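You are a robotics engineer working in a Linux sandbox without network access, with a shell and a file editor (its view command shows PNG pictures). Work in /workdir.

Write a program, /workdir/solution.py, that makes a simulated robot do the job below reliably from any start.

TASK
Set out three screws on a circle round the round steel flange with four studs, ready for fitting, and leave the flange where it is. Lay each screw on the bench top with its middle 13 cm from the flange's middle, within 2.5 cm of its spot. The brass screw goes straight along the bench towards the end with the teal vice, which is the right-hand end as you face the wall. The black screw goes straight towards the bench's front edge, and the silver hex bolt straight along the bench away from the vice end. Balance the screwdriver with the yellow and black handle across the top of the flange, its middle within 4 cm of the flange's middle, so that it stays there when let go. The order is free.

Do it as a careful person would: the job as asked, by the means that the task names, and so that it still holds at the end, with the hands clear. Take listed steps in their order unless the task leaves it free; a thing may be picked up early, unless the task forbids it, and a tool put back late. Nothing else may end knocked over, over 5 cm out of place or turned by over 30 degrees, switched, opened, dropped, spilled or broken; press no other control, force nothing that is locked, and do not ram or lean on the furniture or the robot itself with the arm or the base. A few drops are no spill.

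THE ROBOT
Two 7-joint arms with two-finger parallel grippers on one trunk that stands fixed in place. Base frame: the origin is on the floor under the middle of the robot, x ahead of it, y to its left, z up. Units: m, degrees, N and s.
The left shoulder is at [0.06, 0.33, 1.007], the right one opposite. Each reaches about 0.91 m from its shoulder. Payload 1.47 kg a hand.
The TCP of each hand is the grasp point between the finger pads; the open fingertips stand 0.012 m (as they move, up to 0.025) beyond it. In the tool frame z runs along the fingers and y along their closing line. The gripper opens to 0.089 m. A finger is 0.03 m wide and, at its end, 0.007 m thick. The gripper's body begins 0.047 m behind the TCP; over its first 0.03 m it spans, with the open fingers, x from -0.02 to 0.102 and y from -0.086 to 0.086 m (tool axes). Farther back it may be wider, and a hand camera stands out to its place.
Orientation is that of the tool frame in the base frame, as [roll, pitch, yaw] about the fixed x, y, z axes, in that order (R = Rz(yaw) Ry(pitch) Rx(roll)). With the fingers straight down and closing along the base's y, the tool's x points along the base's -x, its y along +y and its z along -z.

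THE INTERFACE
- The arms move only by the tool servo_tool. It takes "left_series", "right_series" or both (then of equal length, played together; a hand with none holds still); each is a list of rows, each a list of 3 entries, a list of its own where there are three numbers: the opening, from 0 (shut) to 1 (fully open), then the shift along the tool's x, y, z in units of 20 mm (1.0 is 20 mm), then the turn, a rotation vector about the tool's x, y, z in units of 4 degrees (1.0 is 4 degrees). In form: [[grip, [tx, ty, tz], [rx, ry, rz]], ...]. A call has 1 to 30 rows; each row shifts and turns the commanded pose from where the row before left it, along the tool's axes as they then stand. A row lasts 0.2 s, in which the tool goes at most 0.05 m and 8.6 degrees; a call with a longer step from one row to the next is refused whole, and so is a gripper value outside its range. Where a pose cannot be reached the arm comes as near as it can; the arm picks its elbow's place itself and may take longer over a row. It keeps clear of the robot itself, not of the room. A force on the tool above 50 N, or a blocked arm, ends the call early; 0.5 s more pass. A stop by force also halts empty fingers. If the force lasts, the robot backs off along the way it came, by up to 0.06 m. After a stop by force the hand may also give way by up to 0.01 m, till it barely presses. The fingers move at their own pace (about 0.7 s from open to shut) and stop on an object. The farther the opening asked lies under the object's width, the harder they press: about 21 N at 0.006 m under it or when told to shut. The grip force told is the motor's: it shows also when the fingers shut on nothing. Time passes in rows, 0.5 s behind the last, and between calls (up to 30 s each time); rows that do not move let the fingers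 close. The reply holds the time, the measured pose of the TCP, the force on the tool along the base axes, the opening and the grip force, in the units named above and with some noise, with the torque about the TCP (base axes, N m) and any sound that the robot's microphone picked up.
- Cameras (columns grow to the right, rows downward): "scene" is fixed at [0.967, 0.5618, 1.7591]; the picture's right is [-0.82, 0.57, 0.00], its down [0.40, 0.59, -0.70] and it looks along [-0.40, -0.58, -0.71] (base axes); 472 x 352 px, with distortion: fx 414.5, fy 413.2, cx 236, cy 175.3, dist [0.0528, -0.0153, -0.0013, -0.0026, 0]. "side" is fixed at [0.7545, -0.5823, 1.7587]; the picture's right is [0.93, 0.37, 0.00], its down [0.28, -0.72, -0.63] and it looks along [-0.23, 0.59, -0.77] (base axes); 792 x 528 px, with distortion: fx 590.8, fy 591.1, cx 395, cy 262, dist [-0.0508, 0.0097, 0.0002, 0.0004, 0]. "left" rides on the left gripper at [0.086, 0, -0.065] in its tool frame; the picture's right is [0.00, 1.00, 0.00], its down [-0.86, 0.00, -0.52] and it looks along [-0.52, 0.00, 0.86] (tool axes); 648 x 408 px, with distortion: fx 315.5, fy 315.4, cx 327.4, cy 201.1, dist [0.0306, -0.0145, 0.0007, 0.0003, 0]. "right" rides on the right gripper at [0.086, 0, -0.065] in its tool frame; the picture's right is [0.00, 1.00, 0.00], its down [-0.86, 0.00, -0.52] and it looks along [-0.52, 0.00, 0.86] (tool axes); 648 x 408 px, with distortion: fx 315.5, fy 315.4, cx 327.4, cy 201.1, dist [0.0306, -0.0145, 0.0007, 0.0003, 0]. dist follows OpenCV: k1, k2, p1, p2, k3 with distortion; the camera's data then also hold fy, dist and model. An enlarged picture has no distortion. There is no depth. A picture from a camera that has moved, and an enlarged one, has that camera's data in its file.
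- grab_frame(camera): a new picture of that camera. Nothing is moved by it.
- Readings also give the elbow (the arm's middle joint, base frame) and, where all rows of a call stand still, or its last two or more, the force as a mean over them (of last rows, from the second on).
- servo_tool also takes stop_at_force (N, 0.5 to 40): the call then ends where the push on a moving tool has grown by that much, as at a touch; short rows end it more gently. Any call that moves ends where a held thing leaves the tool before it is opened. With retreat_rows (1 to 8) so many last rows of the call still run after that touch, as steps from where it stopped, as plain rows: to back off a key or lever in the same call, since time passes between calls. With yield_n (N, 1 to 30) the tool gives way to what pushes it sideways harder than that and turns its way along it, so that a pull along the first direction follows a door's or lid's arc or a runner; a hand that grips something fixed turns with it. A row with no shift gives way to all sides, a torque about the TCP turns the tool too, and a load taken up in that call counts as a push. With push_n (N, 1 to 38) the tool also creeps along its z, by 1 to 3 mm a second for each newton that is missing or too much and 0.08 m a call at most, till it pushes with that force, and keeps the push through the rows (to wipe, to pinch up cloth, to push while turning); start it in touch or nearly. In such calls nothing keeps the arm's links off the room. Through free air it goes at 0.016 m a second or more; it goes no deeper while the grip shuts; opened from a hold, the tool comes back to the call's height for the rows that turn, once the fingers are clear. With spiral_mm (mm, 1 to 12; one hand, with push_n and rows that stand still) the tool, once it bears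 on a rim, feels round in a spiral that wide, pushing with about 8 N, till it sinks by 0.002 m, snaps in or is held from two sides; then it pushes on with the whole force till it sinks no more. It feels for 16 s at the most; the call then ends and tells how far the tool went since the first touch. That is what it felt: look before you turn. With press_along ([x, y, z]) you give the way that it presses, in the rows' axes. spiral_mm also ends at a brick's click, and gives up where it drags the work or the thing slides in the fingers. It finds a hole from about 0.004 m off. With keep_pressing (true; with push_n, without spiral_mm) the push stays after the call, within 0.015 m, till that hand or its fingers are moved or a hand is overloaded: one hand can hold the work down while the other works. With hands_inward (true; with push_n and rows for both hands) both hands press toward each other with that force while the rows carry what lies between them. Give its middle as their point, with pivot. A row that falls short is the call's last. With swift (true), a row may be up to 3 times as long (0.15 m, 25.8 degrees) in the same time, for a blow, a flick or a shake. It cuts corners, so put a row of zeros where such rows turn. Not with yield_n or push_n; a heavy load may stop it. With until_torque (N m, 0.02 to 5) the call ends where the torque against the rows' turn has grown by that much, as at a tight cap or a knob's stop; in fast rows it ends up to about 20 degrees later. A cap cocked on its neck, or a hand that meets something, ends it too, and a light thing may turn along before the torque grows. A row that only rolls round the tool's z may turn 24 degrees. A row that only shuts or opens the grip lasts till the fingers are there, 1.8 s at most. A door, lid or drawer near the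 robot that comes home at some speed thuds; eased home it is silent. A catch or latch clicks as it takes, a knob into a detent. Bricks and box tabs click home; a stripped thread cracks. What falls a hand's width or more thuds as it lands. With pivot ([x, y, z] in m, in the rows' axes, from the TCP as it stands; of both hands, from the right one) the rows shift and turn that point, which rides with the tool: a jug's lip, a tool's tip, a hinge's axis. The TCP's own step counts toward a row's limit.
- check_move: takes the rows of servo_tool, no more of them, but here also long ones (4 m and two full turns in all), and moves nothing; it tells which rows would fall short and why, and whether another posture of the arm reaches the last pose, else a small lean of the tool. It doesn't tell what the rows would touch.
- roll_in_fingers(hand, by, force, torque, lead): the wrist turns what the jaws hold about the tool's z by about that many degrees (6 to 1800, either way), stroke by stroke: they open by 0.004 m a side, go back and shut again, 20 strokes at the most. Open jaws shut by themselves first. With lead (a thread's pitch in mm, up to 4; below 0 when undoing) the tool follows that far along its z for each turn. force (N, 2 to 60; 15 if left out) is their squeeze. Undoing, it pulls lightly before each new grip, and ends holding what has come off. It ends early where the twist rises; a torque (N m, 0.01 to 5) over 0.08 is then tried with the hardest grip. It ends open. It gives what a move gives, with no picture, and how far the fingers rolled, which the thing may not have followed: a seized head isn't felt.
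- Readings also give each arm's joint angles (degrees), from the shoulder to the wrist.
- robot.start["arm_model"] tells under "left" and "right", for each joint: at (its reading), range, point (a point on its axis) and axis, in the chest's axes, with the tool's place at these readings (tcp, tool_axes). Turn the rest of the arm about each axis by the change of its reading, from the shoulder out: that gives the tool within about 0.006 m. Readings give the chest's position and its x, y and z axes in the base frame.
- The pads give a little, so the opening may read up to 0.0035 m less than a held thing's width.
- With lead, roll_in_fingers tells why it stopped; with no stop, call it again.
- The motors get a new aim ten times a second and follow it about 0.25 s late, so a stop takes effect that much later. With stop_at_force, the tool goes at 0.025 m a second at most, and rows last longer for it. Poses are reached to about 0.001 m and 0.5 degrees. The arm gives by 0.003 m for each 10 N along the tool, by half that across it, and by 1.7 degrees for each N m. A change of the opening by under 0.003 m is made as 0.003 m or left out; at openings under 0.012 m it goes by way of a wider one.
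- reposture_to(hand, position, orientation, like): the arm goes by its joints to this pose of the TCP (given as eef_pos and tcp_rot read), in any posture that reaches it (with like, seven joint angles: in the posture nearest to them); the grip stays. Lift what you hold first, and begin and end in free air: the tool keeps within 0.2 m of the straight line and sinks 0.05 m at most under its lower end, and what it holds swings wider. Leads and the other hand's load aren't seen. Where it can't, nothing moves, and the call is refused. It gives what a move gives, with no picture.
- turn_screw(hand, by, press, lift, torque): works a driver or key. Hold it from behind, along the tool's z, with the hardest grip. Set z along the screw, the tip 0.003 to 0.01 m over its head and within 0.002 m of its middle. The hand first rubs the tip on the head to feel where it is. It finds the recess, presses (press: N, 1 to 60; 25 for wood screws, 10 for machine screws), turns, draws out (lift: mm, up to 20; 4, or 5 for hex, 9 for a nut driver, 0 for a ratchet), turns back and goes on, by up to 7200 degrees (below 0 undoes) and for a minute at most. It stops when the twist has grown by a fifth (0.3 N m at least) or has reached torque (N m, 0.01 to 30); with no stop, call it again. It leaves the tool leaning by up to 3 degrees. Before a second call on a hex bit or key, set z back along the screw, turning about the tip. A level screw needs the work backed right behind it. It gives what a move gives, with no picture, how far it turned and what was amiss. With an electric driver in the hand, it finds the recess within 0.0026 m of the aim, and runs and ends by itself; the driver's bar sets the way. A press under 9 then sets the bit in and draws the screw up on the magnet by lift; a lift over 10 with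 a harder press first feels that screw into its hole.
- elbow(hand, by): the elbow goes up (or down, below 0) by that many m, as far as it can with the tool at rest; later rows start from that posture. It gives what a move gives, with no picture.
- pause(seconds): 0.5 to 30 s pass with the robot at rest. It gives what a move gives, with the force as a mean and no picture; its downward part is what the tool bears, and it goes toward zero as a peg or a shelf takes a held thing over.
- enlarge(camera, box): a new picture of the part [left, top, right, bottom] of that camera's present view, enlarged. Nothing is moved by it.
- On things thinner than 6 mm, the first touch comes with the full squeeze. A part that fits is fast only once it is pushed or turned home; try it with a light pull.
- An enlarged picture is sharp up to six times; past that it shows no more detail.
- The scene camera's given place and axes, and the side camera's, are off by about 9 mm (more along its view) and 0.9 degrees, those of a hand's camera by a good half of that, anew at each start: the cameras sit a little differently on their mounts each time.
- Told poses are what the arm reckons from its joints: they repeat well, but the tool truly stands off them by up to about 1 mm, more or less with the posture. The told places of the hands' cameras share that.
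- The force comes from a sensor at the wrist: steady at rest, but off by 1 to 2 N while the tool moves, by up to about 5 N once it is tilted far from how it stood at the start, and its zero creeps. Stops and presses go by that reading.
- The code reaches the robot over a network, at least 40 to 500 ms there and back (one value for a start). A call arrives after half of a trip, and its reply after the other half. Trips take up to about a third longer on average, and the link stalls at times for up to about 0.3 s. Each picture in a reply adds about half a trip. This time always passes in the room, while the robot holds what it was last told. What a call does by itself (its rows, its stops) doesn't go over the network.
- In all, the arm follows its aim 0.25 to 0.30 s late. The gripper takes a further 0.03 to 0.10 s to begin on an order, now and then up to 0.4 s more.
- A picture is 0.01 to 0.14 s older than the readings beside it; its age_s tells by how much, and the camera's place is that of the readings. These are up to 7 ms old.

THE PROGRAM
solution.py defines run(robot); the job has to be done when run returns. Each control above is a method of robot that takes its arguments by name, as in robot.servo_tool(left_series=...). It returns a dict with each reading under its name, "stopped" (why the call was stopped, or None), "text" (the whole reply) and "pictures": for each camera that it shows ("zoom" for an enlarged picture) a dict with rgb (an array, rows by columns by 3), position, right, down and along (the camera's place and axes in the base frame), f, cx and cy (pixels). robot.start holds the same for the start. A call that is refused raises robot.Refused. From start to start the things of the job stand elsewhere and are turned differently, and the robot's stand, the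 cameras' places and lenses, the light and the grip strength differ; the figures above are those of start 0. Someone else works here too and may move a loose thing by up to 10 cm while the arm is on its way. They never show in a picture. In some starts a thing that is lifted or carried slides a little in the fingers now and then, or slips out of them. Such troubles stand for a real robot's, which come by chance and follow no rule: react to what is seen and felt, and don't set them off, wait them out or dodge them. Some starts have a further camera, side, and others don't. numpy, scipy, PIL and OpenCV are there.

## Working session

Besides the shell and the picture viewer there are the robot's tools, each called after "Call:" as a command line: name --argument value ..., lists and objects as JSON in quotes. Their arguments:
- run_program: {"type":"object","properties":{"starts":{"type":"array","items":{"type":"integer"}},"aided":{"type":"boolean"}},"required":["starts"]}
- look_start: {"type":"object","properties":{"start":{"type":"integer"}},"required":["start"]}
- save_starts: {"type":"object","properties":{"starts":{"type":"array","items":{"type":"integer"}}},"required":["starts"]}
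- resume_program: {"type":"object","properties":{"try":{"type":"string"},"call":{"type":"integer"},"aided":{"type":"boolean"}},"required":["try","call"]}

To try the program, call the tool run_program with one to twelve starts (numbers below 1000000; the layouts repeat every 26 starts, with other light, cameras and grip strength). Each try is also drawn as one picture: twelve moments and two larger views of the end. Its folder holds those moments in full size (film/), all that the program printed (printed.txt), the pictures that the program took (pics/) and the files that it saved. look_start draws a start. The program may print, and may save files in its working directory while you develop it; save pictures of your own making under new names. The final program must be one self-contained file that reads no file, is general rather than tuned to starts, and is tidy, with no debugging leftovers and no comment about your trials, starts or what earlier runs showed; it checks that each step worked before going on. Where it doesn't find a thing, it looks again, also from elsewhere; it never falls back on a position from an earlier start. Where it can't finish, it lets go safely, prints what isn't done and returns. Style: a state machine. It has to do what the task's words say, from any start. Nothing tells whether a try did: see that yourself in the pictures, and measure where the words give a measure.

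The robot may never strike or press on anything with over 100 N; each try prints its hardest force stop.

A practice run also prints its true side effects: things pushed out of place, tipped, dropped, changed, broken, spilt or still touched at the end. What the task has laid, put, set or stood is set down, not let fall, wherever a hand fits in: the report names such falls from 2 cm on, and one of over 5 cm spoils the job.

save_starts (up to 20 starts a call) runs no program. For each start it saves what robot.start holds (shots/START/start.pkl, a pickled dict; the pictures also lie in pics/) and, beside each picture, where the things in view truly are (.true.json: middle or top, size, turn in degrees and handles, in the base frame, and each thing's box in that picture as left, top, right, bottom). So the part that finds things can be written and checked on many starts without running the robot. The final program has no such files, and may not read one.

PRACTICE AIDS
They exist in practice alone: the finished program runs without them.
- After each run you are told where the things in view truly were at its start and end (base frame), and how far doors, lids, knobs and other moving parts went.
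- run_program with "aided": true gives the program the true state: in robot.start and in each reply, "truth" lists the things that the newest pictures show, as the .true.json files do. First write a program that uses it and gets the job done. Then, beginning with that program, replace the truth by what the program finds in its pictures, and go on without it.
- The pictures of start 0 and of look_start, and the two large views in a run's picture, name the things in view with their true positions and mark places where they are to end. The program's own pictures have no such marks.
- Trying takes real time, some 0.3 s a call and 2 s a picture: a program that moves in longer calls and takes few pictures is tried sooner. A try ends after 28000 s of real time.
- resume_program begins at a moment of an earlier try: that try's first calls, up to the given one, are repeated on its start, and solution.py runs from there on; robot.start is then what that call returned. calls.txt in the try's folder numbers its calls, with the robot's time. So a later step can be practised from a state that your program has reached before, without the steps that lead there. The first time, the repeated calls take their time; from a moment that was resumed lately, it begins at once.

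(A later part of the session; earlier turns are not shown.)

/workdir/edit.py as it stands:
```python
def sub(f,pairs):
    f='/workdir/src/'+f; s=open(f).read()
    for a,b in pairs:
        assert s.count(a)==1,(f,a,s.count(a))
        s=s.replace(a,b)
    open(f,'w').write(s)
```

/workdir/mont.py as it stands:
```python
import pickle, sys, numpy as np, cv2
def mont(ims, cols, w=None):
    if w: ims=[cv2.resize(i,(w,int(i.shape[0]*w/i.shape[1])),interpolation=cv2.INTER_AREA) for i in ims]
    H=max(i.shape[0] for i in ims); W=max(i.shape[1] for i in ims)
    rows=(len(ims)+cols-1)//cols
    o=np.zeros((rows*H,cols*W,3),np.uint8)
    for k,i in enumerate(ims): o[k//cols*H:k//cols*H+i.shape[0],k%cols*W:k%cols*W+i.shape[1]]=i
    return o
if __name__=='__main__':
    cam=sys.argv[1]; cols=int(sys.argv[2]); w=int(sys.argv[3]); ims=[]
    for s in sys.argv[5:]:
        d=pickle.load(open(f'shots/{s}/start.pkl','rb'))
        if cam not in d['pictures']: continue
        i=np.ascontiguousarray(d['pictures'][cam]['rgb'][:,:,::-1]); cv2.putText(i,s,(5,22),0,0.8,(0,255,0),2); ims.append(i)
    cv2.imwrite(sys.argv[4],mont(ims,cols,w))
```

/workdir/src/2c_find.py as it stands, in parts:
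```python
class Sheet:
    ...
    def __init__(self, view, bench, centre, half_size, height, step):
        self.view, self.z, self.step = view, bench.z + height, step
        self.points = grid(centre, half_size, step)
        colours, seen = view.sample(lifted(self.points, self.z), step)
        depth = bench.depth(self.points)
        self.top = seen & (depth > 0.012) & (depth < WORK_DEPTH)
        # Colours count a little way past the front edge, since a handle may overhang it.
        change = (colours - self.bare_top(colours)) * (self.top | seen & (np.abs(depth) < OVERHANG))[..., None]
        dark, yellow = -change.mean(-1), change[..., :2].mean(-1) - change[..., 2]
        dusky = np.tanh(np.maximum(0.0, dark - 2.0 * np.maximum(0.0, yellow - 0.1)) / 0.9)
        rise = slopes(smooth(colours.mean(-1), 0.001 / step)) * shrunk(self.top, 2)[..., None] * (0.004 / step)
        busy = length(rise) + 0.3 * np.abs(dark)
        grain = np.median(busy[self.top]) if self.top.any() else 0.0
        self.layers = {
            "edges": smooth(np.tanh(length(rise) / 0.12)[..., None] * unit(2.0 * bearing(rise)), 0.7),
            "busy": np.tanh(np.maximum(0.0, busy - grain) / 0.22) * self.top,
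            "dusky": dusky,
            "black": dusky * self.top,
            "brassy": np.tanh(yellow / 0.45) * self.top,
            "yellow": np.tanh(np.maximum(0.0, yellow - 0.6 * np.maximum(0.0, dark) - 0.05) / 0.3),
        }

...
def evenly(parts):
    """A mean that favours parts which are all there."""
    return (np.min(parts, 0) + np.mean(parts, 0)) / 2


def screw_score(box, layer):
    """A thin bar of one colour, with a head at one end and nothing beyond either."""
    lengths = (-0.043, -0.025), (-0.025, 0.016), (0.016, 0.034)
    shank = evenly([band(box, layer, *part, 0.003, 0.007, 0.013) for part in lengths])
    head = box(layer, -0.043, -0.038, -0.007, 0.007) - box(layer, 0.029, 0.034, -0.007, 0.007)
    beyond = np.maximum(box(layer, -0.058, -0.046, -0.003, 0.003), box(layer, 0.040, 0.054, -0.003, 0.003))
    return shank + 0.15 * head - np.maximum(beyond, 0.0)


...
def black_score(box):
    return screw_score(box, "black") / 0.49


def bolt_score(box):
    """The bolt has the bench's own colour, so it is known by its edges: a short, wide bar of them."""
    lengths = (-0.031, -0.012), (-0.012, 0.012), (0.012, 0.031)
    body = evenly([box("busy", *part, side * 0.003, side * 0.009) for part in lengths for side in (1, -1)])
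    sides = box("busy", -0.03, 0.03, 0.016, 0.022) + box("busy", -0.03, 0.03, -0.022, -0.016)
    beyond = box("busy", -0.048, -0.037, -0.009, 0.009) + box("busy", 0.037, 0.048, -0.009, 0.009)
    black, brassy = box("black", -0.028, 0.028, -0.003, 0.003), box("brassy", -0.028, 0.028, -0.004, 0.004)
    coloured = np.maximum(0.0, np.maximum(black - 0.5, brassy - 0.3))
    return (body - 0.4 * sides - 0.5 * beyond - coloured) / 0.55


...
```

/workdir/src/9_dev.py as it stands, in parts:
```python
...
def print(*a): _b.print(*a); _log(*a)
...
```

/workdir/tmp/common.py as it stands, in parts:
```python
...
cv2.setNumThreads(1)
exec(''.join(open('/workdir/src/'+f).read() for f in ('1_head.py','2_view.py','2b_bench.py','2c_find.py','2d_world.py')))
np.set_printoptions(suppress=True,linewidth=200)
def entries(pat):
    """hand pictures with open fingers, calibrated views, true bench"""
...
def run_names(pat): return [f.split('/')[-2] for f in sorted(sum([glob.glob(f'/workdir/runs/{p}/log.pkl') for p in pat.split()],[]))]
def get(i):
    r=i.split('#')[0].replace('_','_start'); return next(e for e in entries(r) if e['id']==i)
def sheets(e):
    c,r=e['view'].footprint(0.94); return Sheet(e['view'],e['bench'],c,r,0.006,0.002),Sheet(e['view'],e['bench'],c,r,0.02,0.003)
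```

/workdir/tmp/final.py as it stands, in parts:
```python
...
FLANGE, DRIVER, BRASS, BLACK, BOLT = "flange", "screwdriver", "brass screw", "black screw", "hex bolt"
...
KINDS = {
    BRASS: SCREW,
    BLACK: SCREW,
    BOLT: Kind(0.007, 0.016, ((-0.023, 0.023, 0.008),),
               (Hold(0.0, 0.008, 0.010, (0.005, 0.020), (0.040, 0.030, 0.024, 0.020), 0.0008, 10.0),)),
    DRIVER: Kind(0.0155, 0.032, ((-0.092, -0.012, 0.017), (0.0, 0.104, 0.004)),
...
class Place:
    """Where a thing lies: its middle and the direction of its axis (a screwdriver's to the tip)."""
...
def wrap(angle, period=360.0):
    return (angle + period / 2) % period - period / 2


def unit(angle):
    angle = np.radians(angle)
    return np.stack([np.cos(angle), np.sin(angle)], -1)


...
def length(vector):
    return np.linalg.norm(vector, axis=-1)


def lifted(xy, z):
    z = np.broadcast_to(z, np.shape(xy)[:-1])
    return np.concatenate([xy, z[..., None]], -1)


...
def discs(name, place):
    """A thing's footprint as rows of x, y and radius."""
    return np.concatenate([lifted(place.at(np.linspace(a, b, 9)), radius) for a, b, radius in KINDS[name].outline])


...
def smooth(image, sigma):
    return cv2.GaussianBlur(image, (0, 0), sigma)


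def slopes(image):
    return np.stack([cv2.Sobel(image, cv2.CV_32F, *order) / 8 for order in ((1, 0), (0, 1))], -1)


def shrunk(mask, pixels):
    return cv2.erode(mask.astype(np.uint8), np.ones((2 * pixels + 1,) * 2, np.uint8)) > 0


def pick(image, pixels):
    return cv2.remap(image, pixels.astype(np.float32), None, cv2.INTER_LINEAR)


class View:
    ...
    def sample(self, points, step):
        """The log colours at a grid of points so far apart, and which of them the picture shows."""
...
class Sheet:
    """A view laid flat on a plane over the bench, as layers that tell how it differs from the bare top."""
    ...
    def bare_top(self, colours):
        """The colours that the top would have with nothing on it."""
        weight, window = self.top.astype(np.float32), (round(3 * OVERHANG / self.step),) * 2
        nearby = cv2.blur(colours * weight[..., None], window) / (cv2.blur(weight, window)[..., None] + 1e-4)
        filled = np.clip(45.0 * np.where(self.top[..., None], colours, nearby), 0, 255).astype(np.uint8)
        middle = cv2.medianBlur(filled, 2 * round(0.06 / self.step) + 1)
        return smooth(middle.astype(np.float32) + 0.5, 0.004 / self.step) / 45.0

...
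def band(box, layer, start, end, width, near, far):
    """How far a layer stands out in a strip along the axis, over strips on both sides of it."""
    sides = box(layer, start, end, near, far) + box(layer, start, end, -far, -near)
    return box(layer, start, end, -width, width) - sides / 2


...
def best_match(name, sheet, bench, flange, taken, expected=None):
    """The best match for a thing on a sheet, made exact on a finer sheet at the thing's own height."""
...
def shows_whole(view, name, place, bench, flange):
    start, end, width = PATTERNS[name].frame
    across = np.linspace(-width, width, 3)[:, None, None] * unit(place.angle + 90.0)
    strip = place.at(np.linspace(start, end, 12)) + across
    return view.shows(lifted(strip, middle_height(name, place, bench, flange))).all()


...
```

View /workdir/tmp/a.png

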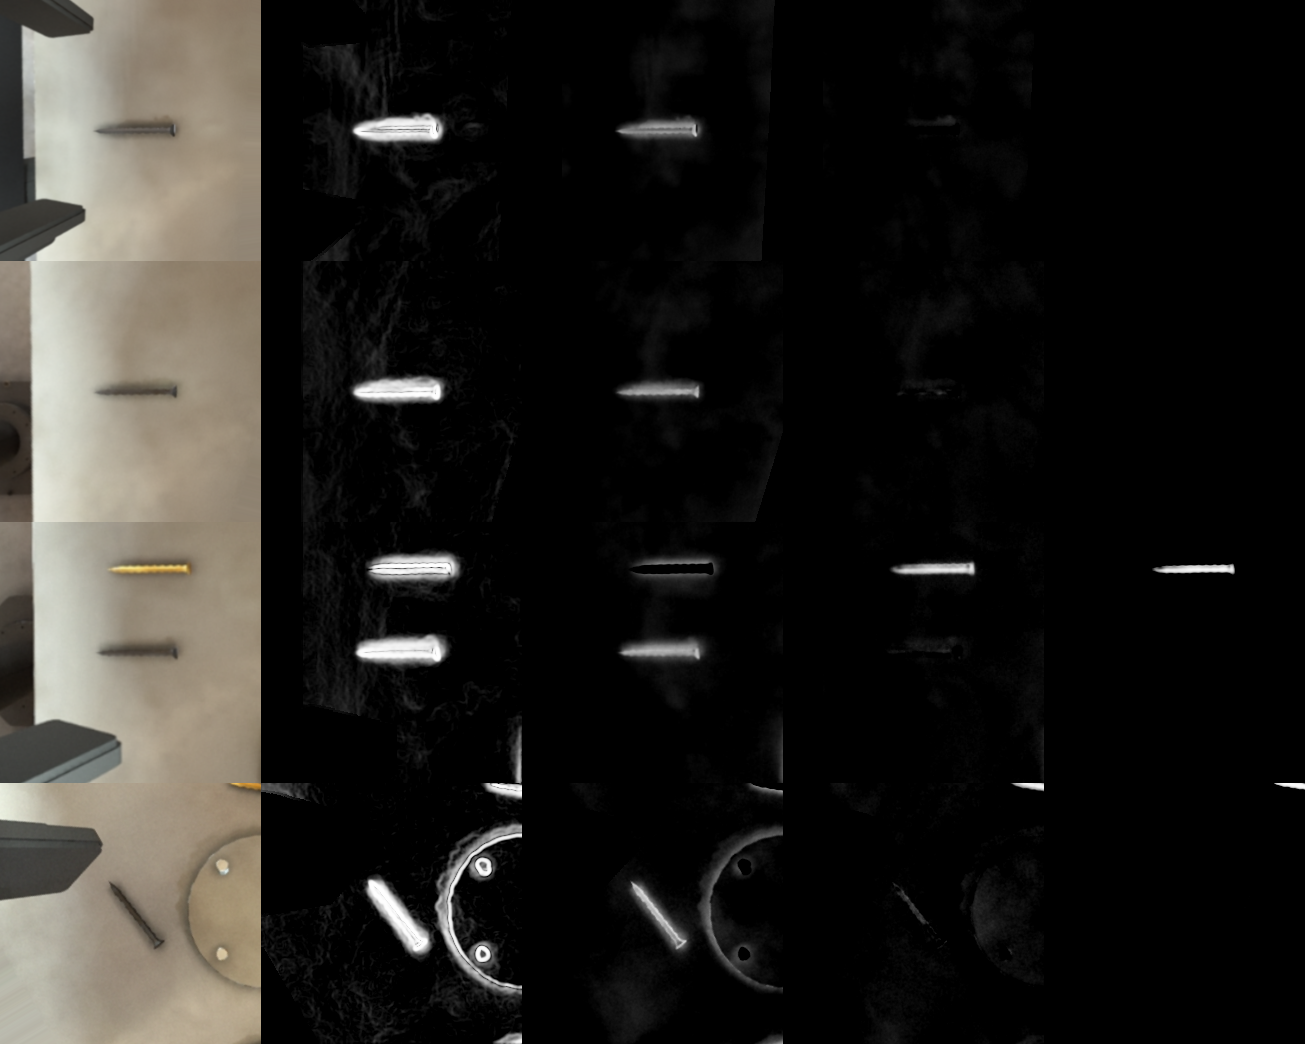

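```bash
cd /workdir/tmp; cat riv.py; ls -la *.pkl; cat ../data.py; free -g | head -2; df -h /workdir | tail -1
```

```text
from common import *
import common,multiprocessing as mp
common.LEAST_MATCH=0.1
def job(run):
    out=[]
    for e in entries(run):
        low=None
        for n in (BLACK,BOLT,BRASS):
            t=e['T'].get(n)
            if t is None or not all(shows_whole(e['view'],n,Place(t.xy,t.angle+f),e['bench'],None) for f in (0,180)): continue
            low=low or sheets(e)[0]
            out.append((e['id'],n,[best_match(m,low,e['bench'],None,np.zeros((0,3)),t).score for m in (BLACK,BOLT,BRASS)]))
    return out
if __name__=='__main__':
    with mp.Pool(2) as P: R=sum(P.map(job,run_names(sys.argv[1]),1),[])
    for k,n in enumerate((BLACK,BOLT,BRASS)):
        for j,m in enumerate((BLACK,BOLT,BRASS)):
            if j!=k: print(n,'as',m,[(i,round(r[k],2),round(r[j],2)) for i,nn,r in sorted(R,key=lambda x:-x[2][j]/max(x[2][k],.01)) if nn==n][:5])
-rw-r--r-- 1 agent agent 146397 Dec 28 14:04 full.pkl
import pickle,glob,json,cv2,numpy as np
from mont import mont
NAMES=['brass screw','black screw','hex bolt','screwdriver','flange','tape','workbench']
def short(ts):
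    o={}
    for t in ts:
        for n in NAMES:
            if n in t['name']: o[n]=t
    return o
def starts(cams=('scene','side','left','right'),which=None):
    for d in sorted(glob.glob('/workdir/shots/*'),key=lambda x:int(x.split('/')[-1])):
        s=int(d.split('/')[-1])
        if which is not None and s not in which: continue
        st=pickle.load(open(d+'/start.pkl','rb')); al={}
        for f in glob.glob(d+'/pics/*.true.json'): al.update(short(json.load(open(f))['things']))
        for c in cams:
            if c in st['pictures']:
                yield dict(id=f's{s}',run=f's{s}',cam=c,pic=st['pictures'][c],truth=al,state='start',read=st,n=0)
def runs(pat='006_*'):
    for f in sorted(sum([glob.glob(f'/workdir/runs/{p}/log.pkl') for p in pat.split()],[])):
        run=f.split('/')[-2]
        log=pickle.load(open(f,'rb')); wb={}
        for e in log:
            for t in e['truth'] or []:
                if 'workbench' in t['name']: wb={'workbench':t}
        for e in log:
            e['pic']['rgb']=cv2.imdecode(e['pic']['rgb'],1); e['truth']={**short(e['known'].values()),**wb}; e['id']=run.replace('_start','_')+'#%d'%e['n']; e['run']=run
            yield e
               total        used        free      shared  buff/cache   available
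Mem:               3           0           3           0           0           3
/dev/vda        252G  3.0G   79G   4% /
```

```bash
cd /workdir/tmp; cat > mkp.py <<'E'
from common import *
import common,multiprocessing as mp
common.LEAST_MATCH=0.5
def patch(e,p,n):
    z=0.94+0.006; s=Sheet(e['view'],e['bench'],p.xy,0.125,0.006,0.001)
    colours,seen=e['view'].sample(lifted(s.points,s.z),0.001)
    change=(colours-s.bare_top(colours))*s.top[...,None]
    dark,yellow=-change.mean(-1),change[...,:2].mean(-1)-change[...,2]
    rise=slopes(smooth(colours.mean(-1),1.0))*shrunk(s.top,2)[...,None]*4
    grain=np.median((length(rise)+0.3*np.abs(dark))[s.top]) if s.top.any() else 0
    a,b=np.meshgrid(np.arange(-80,81)*0.001,np.arange(-36,37)*0.001)
    px=((p.xy+a[...,None]*unit(p.angle)+b[...,None]*unit(p.angle+90))-s.points[0,0])/0.001
    return np.stack([pick(x.astype(np.float32),px) for x in (dark,yellow,length(rise),s.top)]).astype(np.float16),grain
def job(run):
    out=[]; last=None
    for e in entries(run):
        if last is not None and length(e['view'].position-last)<0.002: continue
        last=e['view'].position; low=sheets(e)[0]; T=e['T']; fl=T.get(FLANGE)
        for n in (BLACK,BOLT,BRASS):
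            t=T.get(n)
            if t is None or not all(shows_whole(e['view'],n,Place(t.xy,t.angle+f),e['bench'],None) for f in (0,180)): continue
            p=best_match(n,low,e['bench'],None,np.zeros((0,3)),t)
            if length(p.xy-t.xy)>0.022 or abs(wrap(p.angle-t.angle,180))>20: p=Place(t.xy,t.angle,0); 
            out.append(dict(id=e['id'],state=e['state'],name=n,score=p.score,t=(t.xy-p.xy,t.angle,p.angle),patch=patch(e,p,n)))
        taken=np.concatenate([np.zeros((0,3))]+[discs(n,T[n])+[0,0,0.02] for n in KINDS if n in T]+([lifted(fl.xy+0.07*unit(np.arange(0.0,360.0,10.0)),0.02)] if fl else []))
        for n in (BLACK,BOLT):
            p=best_match(n,low,e['bench'],None,taken)
            if p.score>0.33 and shows_whole(e['view'],n,p,e['bench'],None): out.append(dict(id=e['id'],state=e['state'],name='none',of=n,xy=p.xy,score=p.score,patch=patch(e,p,n)))
    return out
if __name__=='__main__':
    with mp.Pool(2) as P: R=sum(P.map(job,run_names(sys.argv[1]),1),[])
    pickle.dump(R,open(sys.argv[2],'wb')); print(Counter(r['name'] for r in R))
E
time python mkp.py '007_* 008_* 009_* 010_* 011_* 012_*' patches.pkl
```

```text
Counter({'black screw': 504, 'brass screw': 486, 'hex bolt': 431, 'none': 100})
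real	2m32.676s
user	5m0.424s
sys	0m1.153s
```

```bash
cd /workdir/tmp; cat > tune.py <<'E'
from common import *
R=pickle.load(open('patches.pkl','rb'))
P=np.stack([r['patch'][0] for r in R]).astype(np.float32); G=np.array([r['patch'][1] for r in R],np.float32)
N=np.array([r['name'] for r in R]); ID=[r['id']+r['state'][0] for r in R]
DARK,YEL,RISE,TOP=P.transpose(1,0,2,3)
def layers(bs=0.9,busy_s=0.22):
    dusky=np.tanh(np.maximum(0,DARK-2*np.maximum(0,YEL-0.1))/bs)*TOP
    return dict(black=dusky,brassy=np.tanh(YEL/0.45)*TOP,busy=np.tanh(np.maximum(0,RISE+0.3*np.abs(DARK)-G[:,None,None])/busy_s)*TOP,
      light=np.tanh(np.maximum(0,-DARK)/0.15)*TOP)
def integ(L): return {k:np.pad(v.astype(np.float64).cumsum(1).cumsum(2),((0,0),(1,0),(1,0))).astype(np.float32) for k,v in L.items()}
SA,SB=16,6
def evaluate(I,score):
    best=np.full(len(R),-9.); arg=np.zeros((len(R),3))
    for f in (1,-1):
        def box(layer,a0,a1,b0,b1):
            a0,a1=sorted((round(f*a0*1000),round(f*a1*1000))); b0,b1=sorted((round(b0*1000),round(b1*1000))); J=I[layer]
            def c(b,a): return J[:,36+b-SB:36+b+SB+1,80+a-SA:80+a+SA+1]
            return (c(b1+1,a1+1)-c(b0,a1+1)-c(b1+1,a0)+c(b0,a0))/((a1-a0+1)*(b1-b0+1))
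        s=score(box).reshape(len(R),-1); m=s.max(1); k=s.argmax(1); up=m>best
        best[up]=m[up]; arg[up]=np.stack([k%(2*SA+1)-SA,k//(2*SA+1)-SB,0*k+f],1)[up]
    return best,arg
def report(tag,s,n,k=5):
    med=np.median(s[N==n]); s=s/med
    print(f'{tag}: median {med:.3f} true pct',np.percentile(s[N==n],[0,1,5,25]).round(2),' '.join(f"{o[:5]} {np.percentile(s[N==o],[50,95,99,100]).round(2)}" for o in (BLACK,BOLT,BRASS,'none') if o!=n))
    if k:
        print('     low',[(ID[i],round(float(s[i]),2)) for i in np.argsort(np.where(N==n,s,9))[:k]]); print('     high',[(ID[i],str(N[i])[:3],round(float(s[i]),2)) for i in np.argsort(np.where(N!=n,-s,9))[:k]])
    return s
def show(idx,L,keys=('busy','black')):
    ims=[]
    for i in idx:
        g=np.clip(150*np.exp(-DARK[i]),0,255); im=np.stack([g*np.exp(-YEL[i]*0.66),g*np.exp(YEL[i]*0.33),g*np.exp(YEL[i]*0.33)],-1)
        im=np.hstack([np.clip(im,0,255)]+[np.repeat(np.clip(L[k][i],0,1)[...,None]*255,3,2) for k in keys]).astype(np.uint8).copy(); cv2.putText(im,ID[i]+' '+N[i][:3],(2,10),0,0.38,(0,255,0),1); ims.append(im)
    while len(ims)%3: ims.append(0*ims[0])
    cv2.imwrite('a.png',np.vstack([np.hstack(ims[i:i+3]) for i in range(0,len(ims),3)]))
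if __name__=='__main__':
    L=layers(); I=integ(L)
    k=report('black',evaluate(I,black_score)[0],BLACK); h=report('bolt',evaluate(I,bolt_score)[0],BOLT)
    show([*np.argsort(np.where(N==BLACK,k,9))[:9],*np.argsort(np.where(N!=BLACK,-k,9))[:9],*np.argsort(np.where(N==BOLT,h,9))[:12],*np.argsort(np.where(N!=BOLT,-h,9))[:12]],L)
E
time python tune.py
```

```text
black: median 1.267 true pct [0.46 0.59 0.73 0.91] hex b [0.36 0.56 0.63 0.68] brass [0.23 0.45 0.57 0.6 ] none [0.28 0.41 0.46 0.53]
     low [('012_151#39a', 0.46), ('012_151#29a', 0.48), ('012_151#34a', 0.49), ('007_0#21s', 0.52), ('012_151#6s', 0.58)]
     high [('008_57#4s', 'hex', 0.68), ('010_87#58s', 'hex', 0.67), ('009_70#134s', 'hex', 0.65), ('010_87#76s', 'hex', 0.65), ('011_107#4s', 'hex', 0.63)]
bolt: median 1.112 true pct [0.56 0.64 0.73 0.87] black [0.29 0.45 0.52 0.68] brass [0.17 0.35 0.42 0.5 ] none [0.23 0.52 0.55 0.55]
     low [('009_76#2s', 0.56), ('010_77#10s', 0.58), ('010_102#4s', 0.62), ('010_97#18s', 0.62), ('010_77#2s', 0.64)]
     high [('012_151#34a', 'bla', 0.68), ('012_151#29a', 'bla', 0.67), ('012_151#39a', 'bla', 0.66), ('012_149#16s', 'non', 0.55), ('011_107#109s', 'non', 0.55)]
real	0m2.101s
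user	0m1.209s
sys	0m0.889s
```

View /workdir/tmp/a.png

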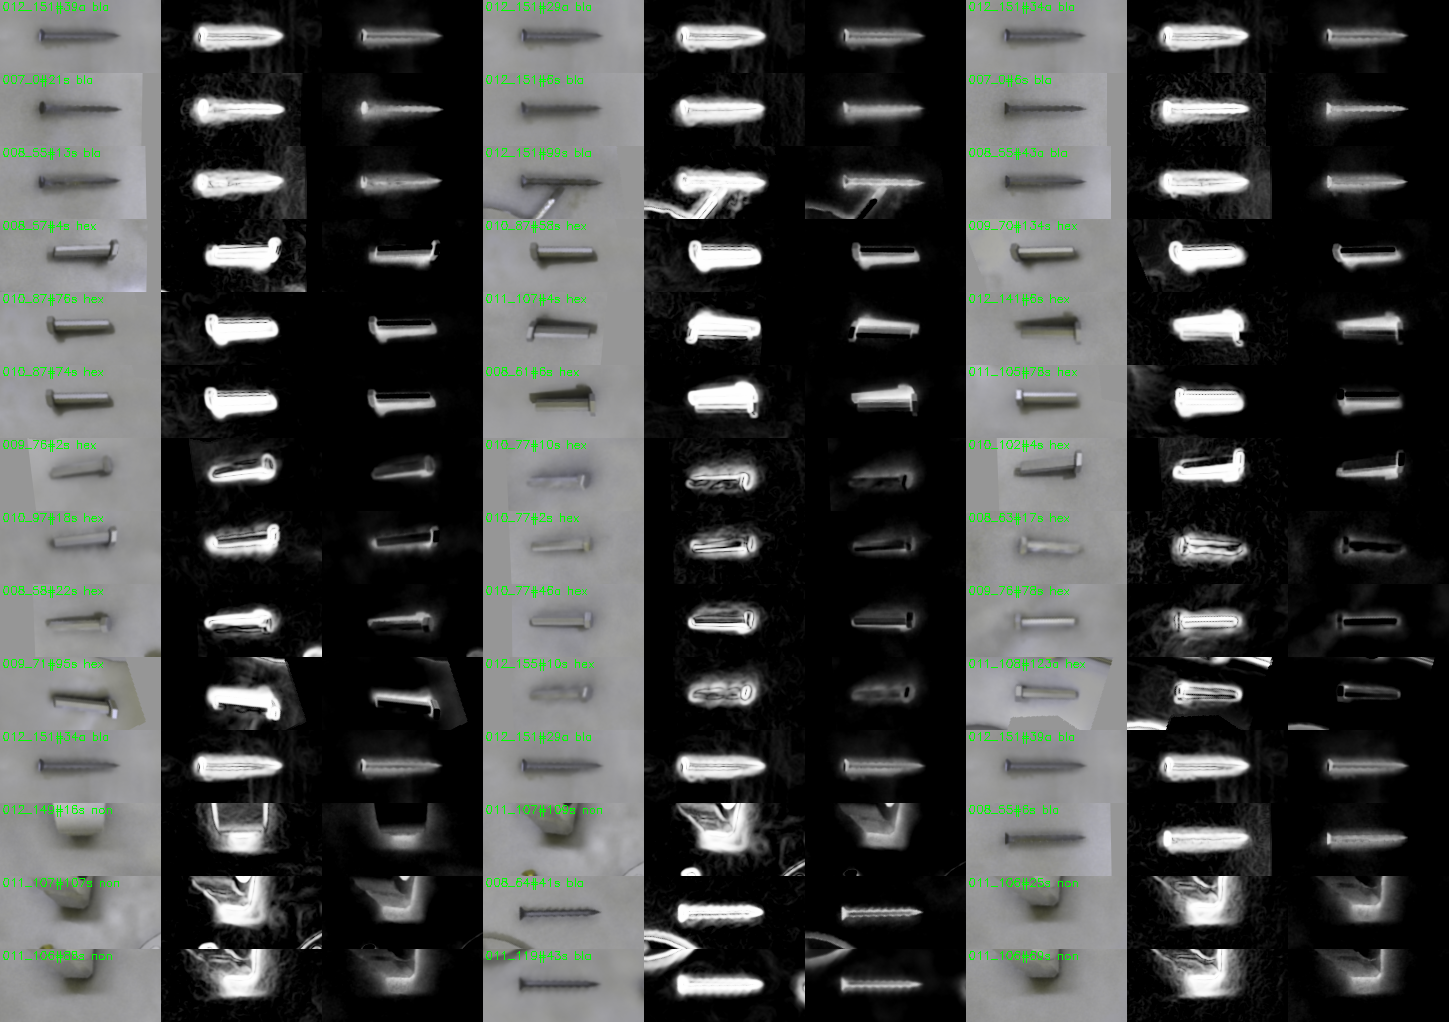

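```bash
cd /workdir/tmp; cat > opt.py <<'E'
from tune import *
import tune,sys
from scipy.special import logsumexp
which=sys.argv[1]
def black(p):
    def f(box):
        L=(-0.043,p['h1']),(p['h1'],p['t0']),(p['t0'],p['t1'])
        parts=[band(box,'black',*L[0],p['w'],p['near'],p['near']+0.006),band(box,'black',*L[1],p['w'],p['near'],p['near']+0.006),p['tg']*band(box,'black',*L[2],p['wt'],p['nt'],p['nt']+0.006)]
        shank=p['m']*np.min(parts,0)+(1-p['m'])*np.mean(parts,0)
        head=box('black',-0.043,-0.038,-0.007,0.007)-box('black',0.029,0.034,-0.007,0.007)
        beyond=np.maximum(box('black',-0.058,-0.046,-0.003,0.003),box('black',0.042,0.054,-0.003,0.003))
        return shank+p['hw']*head-p['bw']*beyond
    return f
def bolt(p):
    def f(box):
        e=p['e']; L=(-e,-p['c']),(-p['c'],p['c']),(p['c'],e)
        parts=[box('busy',*q,s*p['i'],s*p['o']) for q in L for s in (1,-1)]
        body=p['m']*np.min(parts,0)+(1-p['m'])*np.mean(parts,0)
        sides=box('busy',-0.03,0.03,p['s0'],p['s0']+0.006)+box('busy',-0.03,0.03,-p['s0']-0.006,-p['s0'])
        beyond=box('busy',-p['b1'],-p['b0'],-p['bh'],p['bh'])+box('busy',p['b0'],p['b1'],-p['bh'],p['bh'])
        k,b=box('black',-0.028,0.028,-0.003,0.003),box('brassy',-0.028,0.028,-0.004,0.004)
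        return body-p['sw']*sides-p['bw']*beyond-np.maximum(0,np.maximum(k-p['kt'],b-0.3))
    return f
mm=lambda *a:[x/1000 for x in a]
SP={'black':(black,BLACK,dict(bs=[0.9,0.3,0.4,0.5,0.6,0.7],h1=mm(-25,-30,-34,-37),t0=mm(16,20,24,27,30),t1=mm(34,32,36,38),w=mm(3,2),wt=mm(3,2,1),near=mm(7,6,8,10),nt=mm(7,5,6,8),tg=[1,1.2],m=[0.5,0.75,1.0],hw=[0.15,0,0.3,0.45],bw=[1,0.5,0.25])),
 'bolt':(bolt,BOLT,dict(busy_s=[0.22,0.12,0.16,0.3],e=mm(31,29,33),c=mm(12,16,20),i=mm(3,0,2,4),o=mm(9,7,8,10),m=[0.5,0,0.25,0.75],s0=mm(16,14,18,20),b0=mm(37,36,38,39,40),b1=mm(48,44,46,52),bh=mm(9,3,5,7),sw=[0.4,0.3,0.5,0.7],bw=[0.5,0.4,0.6,0.7,0.85],kt=[0.5,0.3,0.4,0.6,1.0]))}
mk,n,space=SP[which]; cache={}
def run(p):
    key=(p.get('bs',float(sys.argv[2]) if len(sys.argv)>2 else 0.9),p.get('busy_s',0.22))
    if key not in cache:
        if len(cache)>1: cache.pop(next(iter(cache)))
        cache[key]=integ(layers(*key))
    return evaluate(cache[key],mk(p))[0]
def obj(s):
    s=s/np.median(s[N==n]); T=0.04
    return -T*logsumexp(-s[N==n]/T)-T*logsumexp(s[N!=n]/T)
p={k:v[0] for k,v in space.items()}; best=obj(run(p)); print('start',best)
for it in range(3):
    ch=0
    for k,vs in space.items():
        for v in vs:
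            if v!=p[k]:
                q={**p,k:v}; o=obj(run(q))
                if o>best+0.004: best,p,ch=o,q,1; print('  ',k,v,round(o,3),flush=True)
    if not ch: break
print(p); report(which,run(p),n)
E
(python opt.py black > o1.txt &  python opt.py bolt > o2.txt; wait); cat o1.txt o2.txt
```

```text
start -0.34110041878016256
   h1 -0.03 -0.318
   h1 -0.034 -0.299
   h1 -0.037 -0.278
   t0 0.02 -0.241
   t0 0.024 -0.226
   t0 0.027 -0.214
   t0 0.03 -0.201
   t1 0.036 -0.187
   t1 0.038 -0.173
   near 0.008 -0.141
   near 0.01 -0.105
   m 0.75 -0.097
   bw 0.5 -0.076
   bs 0.7 -0.068
   t0 0.024 -0.064
   t1 0.036 -0.059
   m 1.0 -0.047
   bw 0.25 -0.038
   nt 0.008 -0.032
{'bs': 0.7, 'h1': -0.037, 't0': 0.024, 't1': 0.036, 'w': 0.003, 'wt': 0.003, 'near': 0.01, 'nt': 0.008, 'tg': 1, 'm': 1.0, 'hw': 0.15, 'bw': 0.25}
black: median 0.699 true pct [0.7  0.77 0.87 0.96] hex b [0.19 0.3  0.37 0.52] brass [0.24 0.46 0.52 0.61] none [0.18 0.45 0.5  0.53]
     low [('012_151#39a', 0.7), ('012_151#34a', 0.7), ('012_151#29a', 0.71), ('012_151#82s', 0.76), ('012_151#36s', 0.77)]
     high [('009_70#8s', 'bra', 0.61), ('008_58#8s', 'bra', 0.57), ('008_57#106s', 'bra', 0.55), ('011_119#8s', 'bra', 0.55), ('009_68#4s', 'non', 0.53)]
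start -0.20970926869109385
   busy_s 0.16 -0.184
   c 0.016 -0.164
   i 0.002 -0.152
   s0 0.018 -0.138
   s0 0.02 -0.124
   bh 0.003 -0.076
   sw 0.5 -0.071
   bw 0.6 -0.043
   busy_s 0.22 -0.012
   e 0.033 0.011
   o 0.008 0.019
   b0 0.038 0.027
   b1 0.046 0.033
   b0 0.039 0.04
{'busy_s': 0.22, 'e': 0.033, 'c': 0.016, 'i': 0.002, 'o': 0.008, 'm': 0.5, 's0': 0.02, 'b0': 0.039, 'b1': 0.046, 'bh': 0.003, 'sw': 0.5, 'bw': 0.6, 'kt': 0.5}
bolt: median 0.667 true pct [0.6  0.67 0.76 0.91] black [0.13 0.25 0.3  0.36] brass [0.09 0.22 0.28 0.34] none [0.28 0.34 0.36 0.37]
     low [('008_63#17s', 0.6), ('010_77#2s', 0.63), ('009_67#59s', 0.64), ('009_76#2s', 0.66), ('010_102#4s', 0.67)]
     high [('011_107#44s', 'non', 0.37), ('012_130#67a', 'non', 0.36), ('011_107#109s', 'non', 0.36), ('012_151#29a', 'bla', 0.36), ('011_107#60s', 'non', 0.35)]
```

```bash
cd /workdir; cp src/2c_find.py tmp/2c_before_len.py; python - <<'E'
from edit import sub
sub('2c_find.py',[
("np.maximum(0.0, yellow - 0.1)) / 0.9)","np.maximum(0.0, yellow - 0.1)) / 0.7)"),
('''    """A thin bar of one colour, with a head at one end and nothing beyond either."""
    lengths = (-0.043, -0.025), (-0.025, 0.016), (0.016, 0.034)
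    shank = evenly([band(box, layer, *part, 0.003, 0.007, 0.013) for part in lengths])
''','''    """A thin bar of one colour and of full length, with a head at one end and nothing beyond either."""
    lengths = (-0.043, -0.037), (-0.037, 0.024), (0.024, 0.036)
    shank = np.min([band(box, layer, *part, 0.003, 0.009, 0.015) for part in lengths], 0)
'''),
("box(layer, 0.040, 0.054, -0.003, 0.003))\n    return shank + 0.15 * head - np.maximum(beyond, 0.0)","box(layer, 0.042, 0.054, -0.003, 0.003))\n    return shank + 0.15 * head - 0.4 * np.maximum(beyond, 0.0)"),
('screw_score(box, "black") / 0.49','screw_score(box, "black") / 0.62'),
('''    lengths = (-0.031, -0.012), (-0.012, 0.012), (0.012, 0.031)
    body = evenly([box("busy", *part, side * 0.003, side * 0.009) for part in lengths for side in (1, -1)])
    sides = box("busy", -0.03, 0.03, 0.016, 0.022) + box("busy", -0.03, 0.03, -0.022, -0.016)
    beyond = box("busy", -0.048, -0.037, -0.009, 0.009) + box("busy", 0.037, 0.048, -0.009, 0.009)
''','''    lengths = (-0.033, -0.016), (-0.016, 0.016), (0.016, 0.033)
    body = evenly([box("busy", *part, side * 0.002, side * 0.008) for part in lengths for side in (1, -1)])
    sides = box("busy", -0.03, 0.03, 0.019, 0.025) + box("busy", -0.03, 0.03, -0.025, -0.019)
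    beyond = box("busy", -0.046, -0.039, -0.003, 0.003) + box("busy", 0.039, 0.046, -0.003, 0.003)
'''),
("np.maximum(black - 0.5, brassy - 0.3)","np.maximum(black - 0.6, brassy - 0.3)"),
("(body - 0.4 * sides - 0.5 * beyond - coloured) / 0.55","(body - 0.5 * sides - 0.6 * beyond - coloured) / 0.55"),
])
E
cd tmp; sed -i 's/def layers(bs=0.9/def layers(bs=0.7/; s/h=report(.bolt.,evaluate(I,bolt_score)\[0\],BOLT)/&; report("brass",evaluate(I,brass_score)[0],BRASS)/' tune.py; python tune.py; mv patches.pkl patches0.pkl; python mkp.py '007_* 008_* 009_* 010_* 011_* 012_*' patches.pkl; python tune.py
cat > acc.py <<'E'
from common import *
for f in sys.argv[1:]:
    R=pickle.load(open(f,'rb'))
    for n in (BLACK,BOLT,BRASS):
        r=[x for x in R if x['name']==n]; a=[x for x in r if x['state']=='aim']
        def err(r): return np.array([[1000*abs(x['t'][0]@unit(x['t'][1])),1000*abs(x['t'][0]@unit(x['t'][1]+90)),abs(wrap(x['t'][1]-x['t'][2],180))] for x in r])
        print(f,n[:5],'score',np.percentile([x['score'] for x in r],[0,1,5,50]).round(2),'aim along/across/ang 50,95,100',np.percentile(err(a),[50,95,100],axis=0).T.round(1).tolist(),'all95',np.percentile(err(r),95,axis=0).round(1))
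    print([(x['id'],x['of'][:3],round(x['score'],2)) for x in sorted([x for x in R if x['name']=='none'],key=lambda x:-x['score'])[:8]])
E
python acc.py patches0.pkl patches.pkl
```

```text
black: median 1.123 true pct [0.66 0.75 0.86 0.96] hex b [0.18 0.29 0.35 0.49] brass [0.23 0.45 0.52 0.6 ] none [0.17 0.43 0.46 0.52]
     low [('012_151#39a', 0.66), ('012_151#29a', 0.66), ('012_151#34a', 0.67), ('012_151#82s', 0.71), ('012_151#99s', 0.72)]
     high [('009_70#8s', 'bra', 0.6), ('008_58#8s', 'bra', 0.57), ('008_57#106s', 'bra', 0.55), ('011_119#8s', 'bra', 0.54), ('008_57#108s', 'bra', 0.52)]
bolt: median 1.198 true pct [0.59 0.67 0.76 0.91] black [0.13 0.25 0.31 0.36] brass [0.09 0.22 0.28 0.33] none [0.29 0.34 0.36 0.36]
     low [('008_63#17s', 0.59), ('010_77#2s', 0.62), ('009_67#59s', 0.62), ('009_76#2s', 0.65), ('010_102#4s', 0.66)]
     high [('011_107#44s', 'non', 0.36), ('012_130#67a', 'non', 0.36), ('012_151#29a', 'bla', 0.36), ('011_107#109s', 'non', 0.35), ('010_92#97s', 'non', 0.35)]
brass: median 1.101 true pct [0.6  0.76 0.82 0.93] black [0.03 0.12 0.17 0.2 ] hex b [0.02 0.1  0.12 0.18] none [0.02 0.13 0.15 0.23]
     low [('011_110#42s', 0.6), ('009_67#6s', 0.69), ('008_59#2s', 0.72), ('010_85#2s', 0.72), ('008_57#41s', 0.75)]
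     high [('009_71#119s', 'non', 0.23), ('008_57#60a', 'bla', 0.2), ('010_77#46a', 'bla', 0.2), ('012_155#47a', 'bla', 0.19), ('008_57#91s', 'bla', 0.19)]
Counter({'black screw': 504, 'brass screw': 486, 'hex bolt': 431, 'none': 233})
black: median 1.127 true pct [0.65 0.75 0.85 0.96] hex b [0.18 0.28 0.35 0.54] brass [0.23 0.44 0.52 0.57] none [0.03 0.43 0.51 0.59]
     low [('012_151#39a', 0.65), ('012_151#34a', 0.66), ('012_151#29a', 0.67), ('012_151#82s', 0.7), ('012_151#99s', 0.72)]
     high [('011_116#8s', 'non', 0.59), ('009_70#8s', 'bra', 0.57), ('008_57#106s', 'bra', 0.55), ('008_57#76a', 'hex', 0.54), ('011_119#8s', 'bra', 0.54)]
bolt: median 1.202 true pct [0.63 0.68 0.78 0.91] black [0.13 0.26 0.3  0.37] brass [0.08 0.23 0.28 0.32] none [0.32 0.34 0.59 0.7 ]
     low [('008_63#17s', 0.63), ('010_77#2s', 0.65), ('009_71#95s', 0.68), ('012_155#10s', 0.68), ('011_108#123a', 0.68)]
     high [('008_62#6s', 'non', 0.7), ('009_75#6s', 'non', 0.68), ('009_76#28s', 'non', 0.63), ('012_151#6s', 'non', 0.52), ('012_130#62a', 'non', 0.46)]
brass: median 1.105 true pct [0.6  0.75 0.82 0.93] black [0.03 0.12 0.17 0.21] hex b [0.02 0.09 0.11 0.18] none [0.01 0.1  0.34 0.62]
     low [('011_110#42s', 0.6), ('009_67#6s', 0.69), ('010_85#2s', 0.71), ('008_59#2s', 0.73), ('008_57#41s', 0.74)]
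     high [('010_77#8s', 'non', 0.62), ('009_73#8s', 'non', 0.51), ('009_76#8s', 'non', 0.39), ('012_153#8s', 'non', 0.24), ('008_57#60a', 'bla', 0.21)]
patches0.pkl black score [0.58 0.72 0.89 1.22] aim along/across/ang 50,95,100 [[1.0, 2.9, 6.5], [1.0, 4.0, 6.4], [0.0, 1.6, 4.0]] all95 [4.  4.8 2.5]
patches0.pkl hex b score [0.62 0.71 0.82 1.1 ] aim along/across/ang 50,95,100 [[1.0, 3.0, 3.7], [1.3, 5.0, 7.6], [1.0, 3.8, 8.0]] all95 [5.1 8.5 5.8]
patches0.pkl brass score [0.66 0.87 0.98 1.17] aim along/across/ang 50,95,100 [[0.8, 2.3, 3.0], [0.7, 2.4, 3.5], [0.0, 1.0, 2.0]] all95 [3.7 3.7 3. ]
[('012_149#16', 'hex', 0.61), ('011_110#4', 'bla', 0.6), ('011_106#25', 'hex', 0.59), ('011_107#109', 'hex', 0.59), ('011_106#88', 'hex', 0.59), ('011_107#107', 'hex', 0.59), ('011_106#69', 'hex', 0.59), ('011_107#44', 'hex', 0.58)]
patches.pkl black score [0.73 0.83 0.93 1.09] aim along/across/ang 50,95,100 [[1.2, 2.8, 10.8], [1.1, 3.6, 6.1], [0.0, 2.0, 4.0]] all95 [4.4 5.  2.5]
patches.pkl hex b score [0.74 0.8  0.92 1.19] aim along/across/ang 50,95,100 [[1.1, 3.3, 4.0], [1.5, 6.0, 8.1], [1.0, 4.9, 7.5]] all95 [4.9 8.5 6.8]
patches.pkl brass score [0.61 0.77 0.86 1.06] aim along/across/ang 50,95,100 [[1.7, 9.1, 10.9], [0.7, 2.1, 3.4], [0.0, 1.0, 3.0]] all95 [5.2 3.7 3. ]
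[('008_62#6', 'hex', 0.85), ('009_75#6', 'hex', 0.85), ('009_76#28', 'hex', 0.74), ('011_116#8', 'bla', 0.64), ('012_151#6', 'hex', 0.61), ('009_68#4', 'bla', 0.58), ('011_110#65', 'bla', 0.56), ('009_70#43', 'bla', 0.56)]
```

```bash
cd /workdir/tmp; cat > t2.py <<'E'
from tune import *
L=layers(); I=integ(L)
k=evaluate(I,black_score)[0]; h=evaluate(I,bolt_score)[0]; b=evaluate(I,brass_score)[0]
no=N=='none'
idx=[*np.argsort(np.where(no,-h,9))[:9],*np.argsort(np.where(no,-k,9))[:9],*np.argsort(np.where(no,-b,9))[:3],*np.argsort(np.where(N==BRASS,b,9))[:6]]
e=np.array([abs(r['t'][0]@unit(r['t'][1])) if r['name']==BRASS and r['state']=='aim' else 0 for r in R]); idx+=list(np.argsort(-e)[:6])
show(idx,L,('busy','brassy'))
print([(ID[i],R[i]['xy'].round(2)) for i in idx[:21]])
def mk(layer,hw,m,t1):
    def f(box):
        lengths = (-0.043, -0.037), (-0.037, 0.024), (0.024, t1)
        parts=[band(box, layer, *part, 0.003, 0.009, 0.015) for part in lengths]
        head = box(layer, -0.043, -0.038, -0.007, 0.007) - box(layer, 0.029, 0.034, -0.007, 0.007)
        beyond = np.maximum(box(layer, -0.058, -0.046, -0.003, 0.003), box(layer, 0.042, 0.054, -0.003, 0.003))
        return m*np.min(parts,0)+(1-m)*np.mean(parts,0)+hw*head-0.4*np.maximum(beyond,0)
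    return f
for hw,m in ((0.15,1),(0.3,1),(0.45,1),(0.3,0.5),(0.3,0.75)):
    for layer,n in (('black',BLACK),('brassy',BRASS)):
        s,arg=evaluate(I,mk(layer,hw,m,0.036)); report(f'{layer} {hw} {m}',s,n,0)
        sel=[i for i in np.where(N==n)[0]]
        err=np.array([abs(R[i]['t'][0]@unit(R[i]['t'][2])*1000-arg[i,0]) for i in sel]); fl=np.array([abs(wrap(R[i]['t'][1]-R[i]['t'][2]-(arg[i,2]<0)*180))>90 for i in sel])
        print('        along',np.percentile(err,[50,95,99,100]).round(1),'flipped',fl.sum())
E
python t2.py
```

```text
[('008_62#6s', array([ 0.81, -0.43])), ('009_75#6s', array([ 0.81, -0.46])), ('009_76#28s', array([ 0.82, -0.28])), ('012_151#6s', array([ 0.82, -0.36])), ('012_130#62a', array([0.51, 0.34])), ('010_92#97s', array([ 0.76, -0.27])), ('010_97#16s', array([0.79, 0.36])), ('012_130#67a', array([0.52, 0.34])), ('012_130#64s', array([0.52, 0.34])), ('011_116#8s', array([ 0.57, -0.8 ])), ('009_68#4s', array([0.59, 0.41])), ('009_70#43s', array([ 0.91, -0.45])), ('011_110#65a', array([0.53, 0.4 ])), ('008_58#77a', array([0.53, 0.4 ])), ('009_73#8s', array([ 0.58, -0.81])), ('012_146#2s', array([0.58, 0.4 ])), ('012_146#4s', array([0.58, 0.4 ])), ('008_58#16s', array([0.53, 0.4 ])), ('010_77#8s', array([ 0.59, -0.84])), ('009_73#8s', array([ 0.58, -0.81])), ('009_76#8s', array([ 0.58, -0.85]))]
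black 0.15 1: median 0.699 true pct [0.65 0.75 0.85 0.96] hex b [0.18 0.28 0.35 0.54] brass [0.23 0.44 0.52 0.57] none [0.03 0.43 0.51 0.59]
        along [1.4 4.3 6.  7.2] flipped 0
brassy 0.15 1: median 0.774 true pct [0.6  0.75 0.82 0.93] black [0.03 0.12 0.17 0.21] hex b [0.02 0.09 0.11 0.18] none [0.01 0.1  0.34 0.62]
        along [1.6 4.3 5.3 6.4] flipped 0
black 0.3 1: median 0.734 true pct [0.69 0.75 0.87 0.96] hex b [0.2  0.3  0.37 0.6 ] brass [0.23 0.43 0.51 0.55] none [0.07 0.5  0.58 0.68]
        along [1.4 4.2 6.3 7.2] flipped 0
brassy 0.3 1: median 0.803 true pct [0.62 0.77 0.82 0.93] black [0.04 0.12 0.17 0.21] hex b [0.03 0.1  0.13 0.19] none [0.02 0.17 0.4  0.59]
        along [1.5 3.8 4.8 5.7] flipped 0
black 0.45 1: median 0.774 true pct [0.69 0.74 0.87 0.96] hex b [0.25 0.36 0.4  0.65] brass [0.23 0.43 0.51 0.53] none [0.1  0.58 0.69 0.77]
        along [1.3 4.1 6.2 7. ] flipped 0
brassy 0.45 1: median 0.835 true pct [0.65 0.78 0.83 0.94] black [0.04 0.13 0.18 0.21] hex b [0.05 0.12 0.15 0.2 ] none [0.02 0.26 0.48 0.62]
        along [1.3 3.5 4.5 5.7] flipped 0
black 0.3 0.5: median 0.764 true pct [0.67 0.75 0.86 0.96] hex b [0.34 0.47 0.52 0.62] brass [0.24 0.48 0.54 0.6 ] none [0.13 0.53 0.59 0.66]
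        along [1.2 3.9 5.8 7. ] flipped 0
brassy 0.3 0.5: median 0.843 true pct [0.71 0.8  0.85 0.94] black [0.05 0.14 0.18 0.22] hex b [0.06 0.15 0.19 0.23] none [0.02 0.22 0.43 0.58]
        along [1.2 3.6 4.5 5.7] flipped 0
black 0.3 0.75: median 0.745 true pct [0.68 0.75 0.87 0.96] hex b [0.26 0.36 0.4  0.61] brass [0.23 0.45 0.54 0.57] none [0.1  0.52 0.59 0.68]
        along [1.3 3.9 6.  7.2] flipped 0
brassy 0.3 0.75: median 0.820 true pct [0.67 0.78 0.83 0.94] black [0.04 0.13 0.18 0.21] hex b [0.04 0.13 0.15 0.19] none [0.02 0.19 0.42 0.59]
        along [1.2 3.6 4.5 5.7] flipped 0
```

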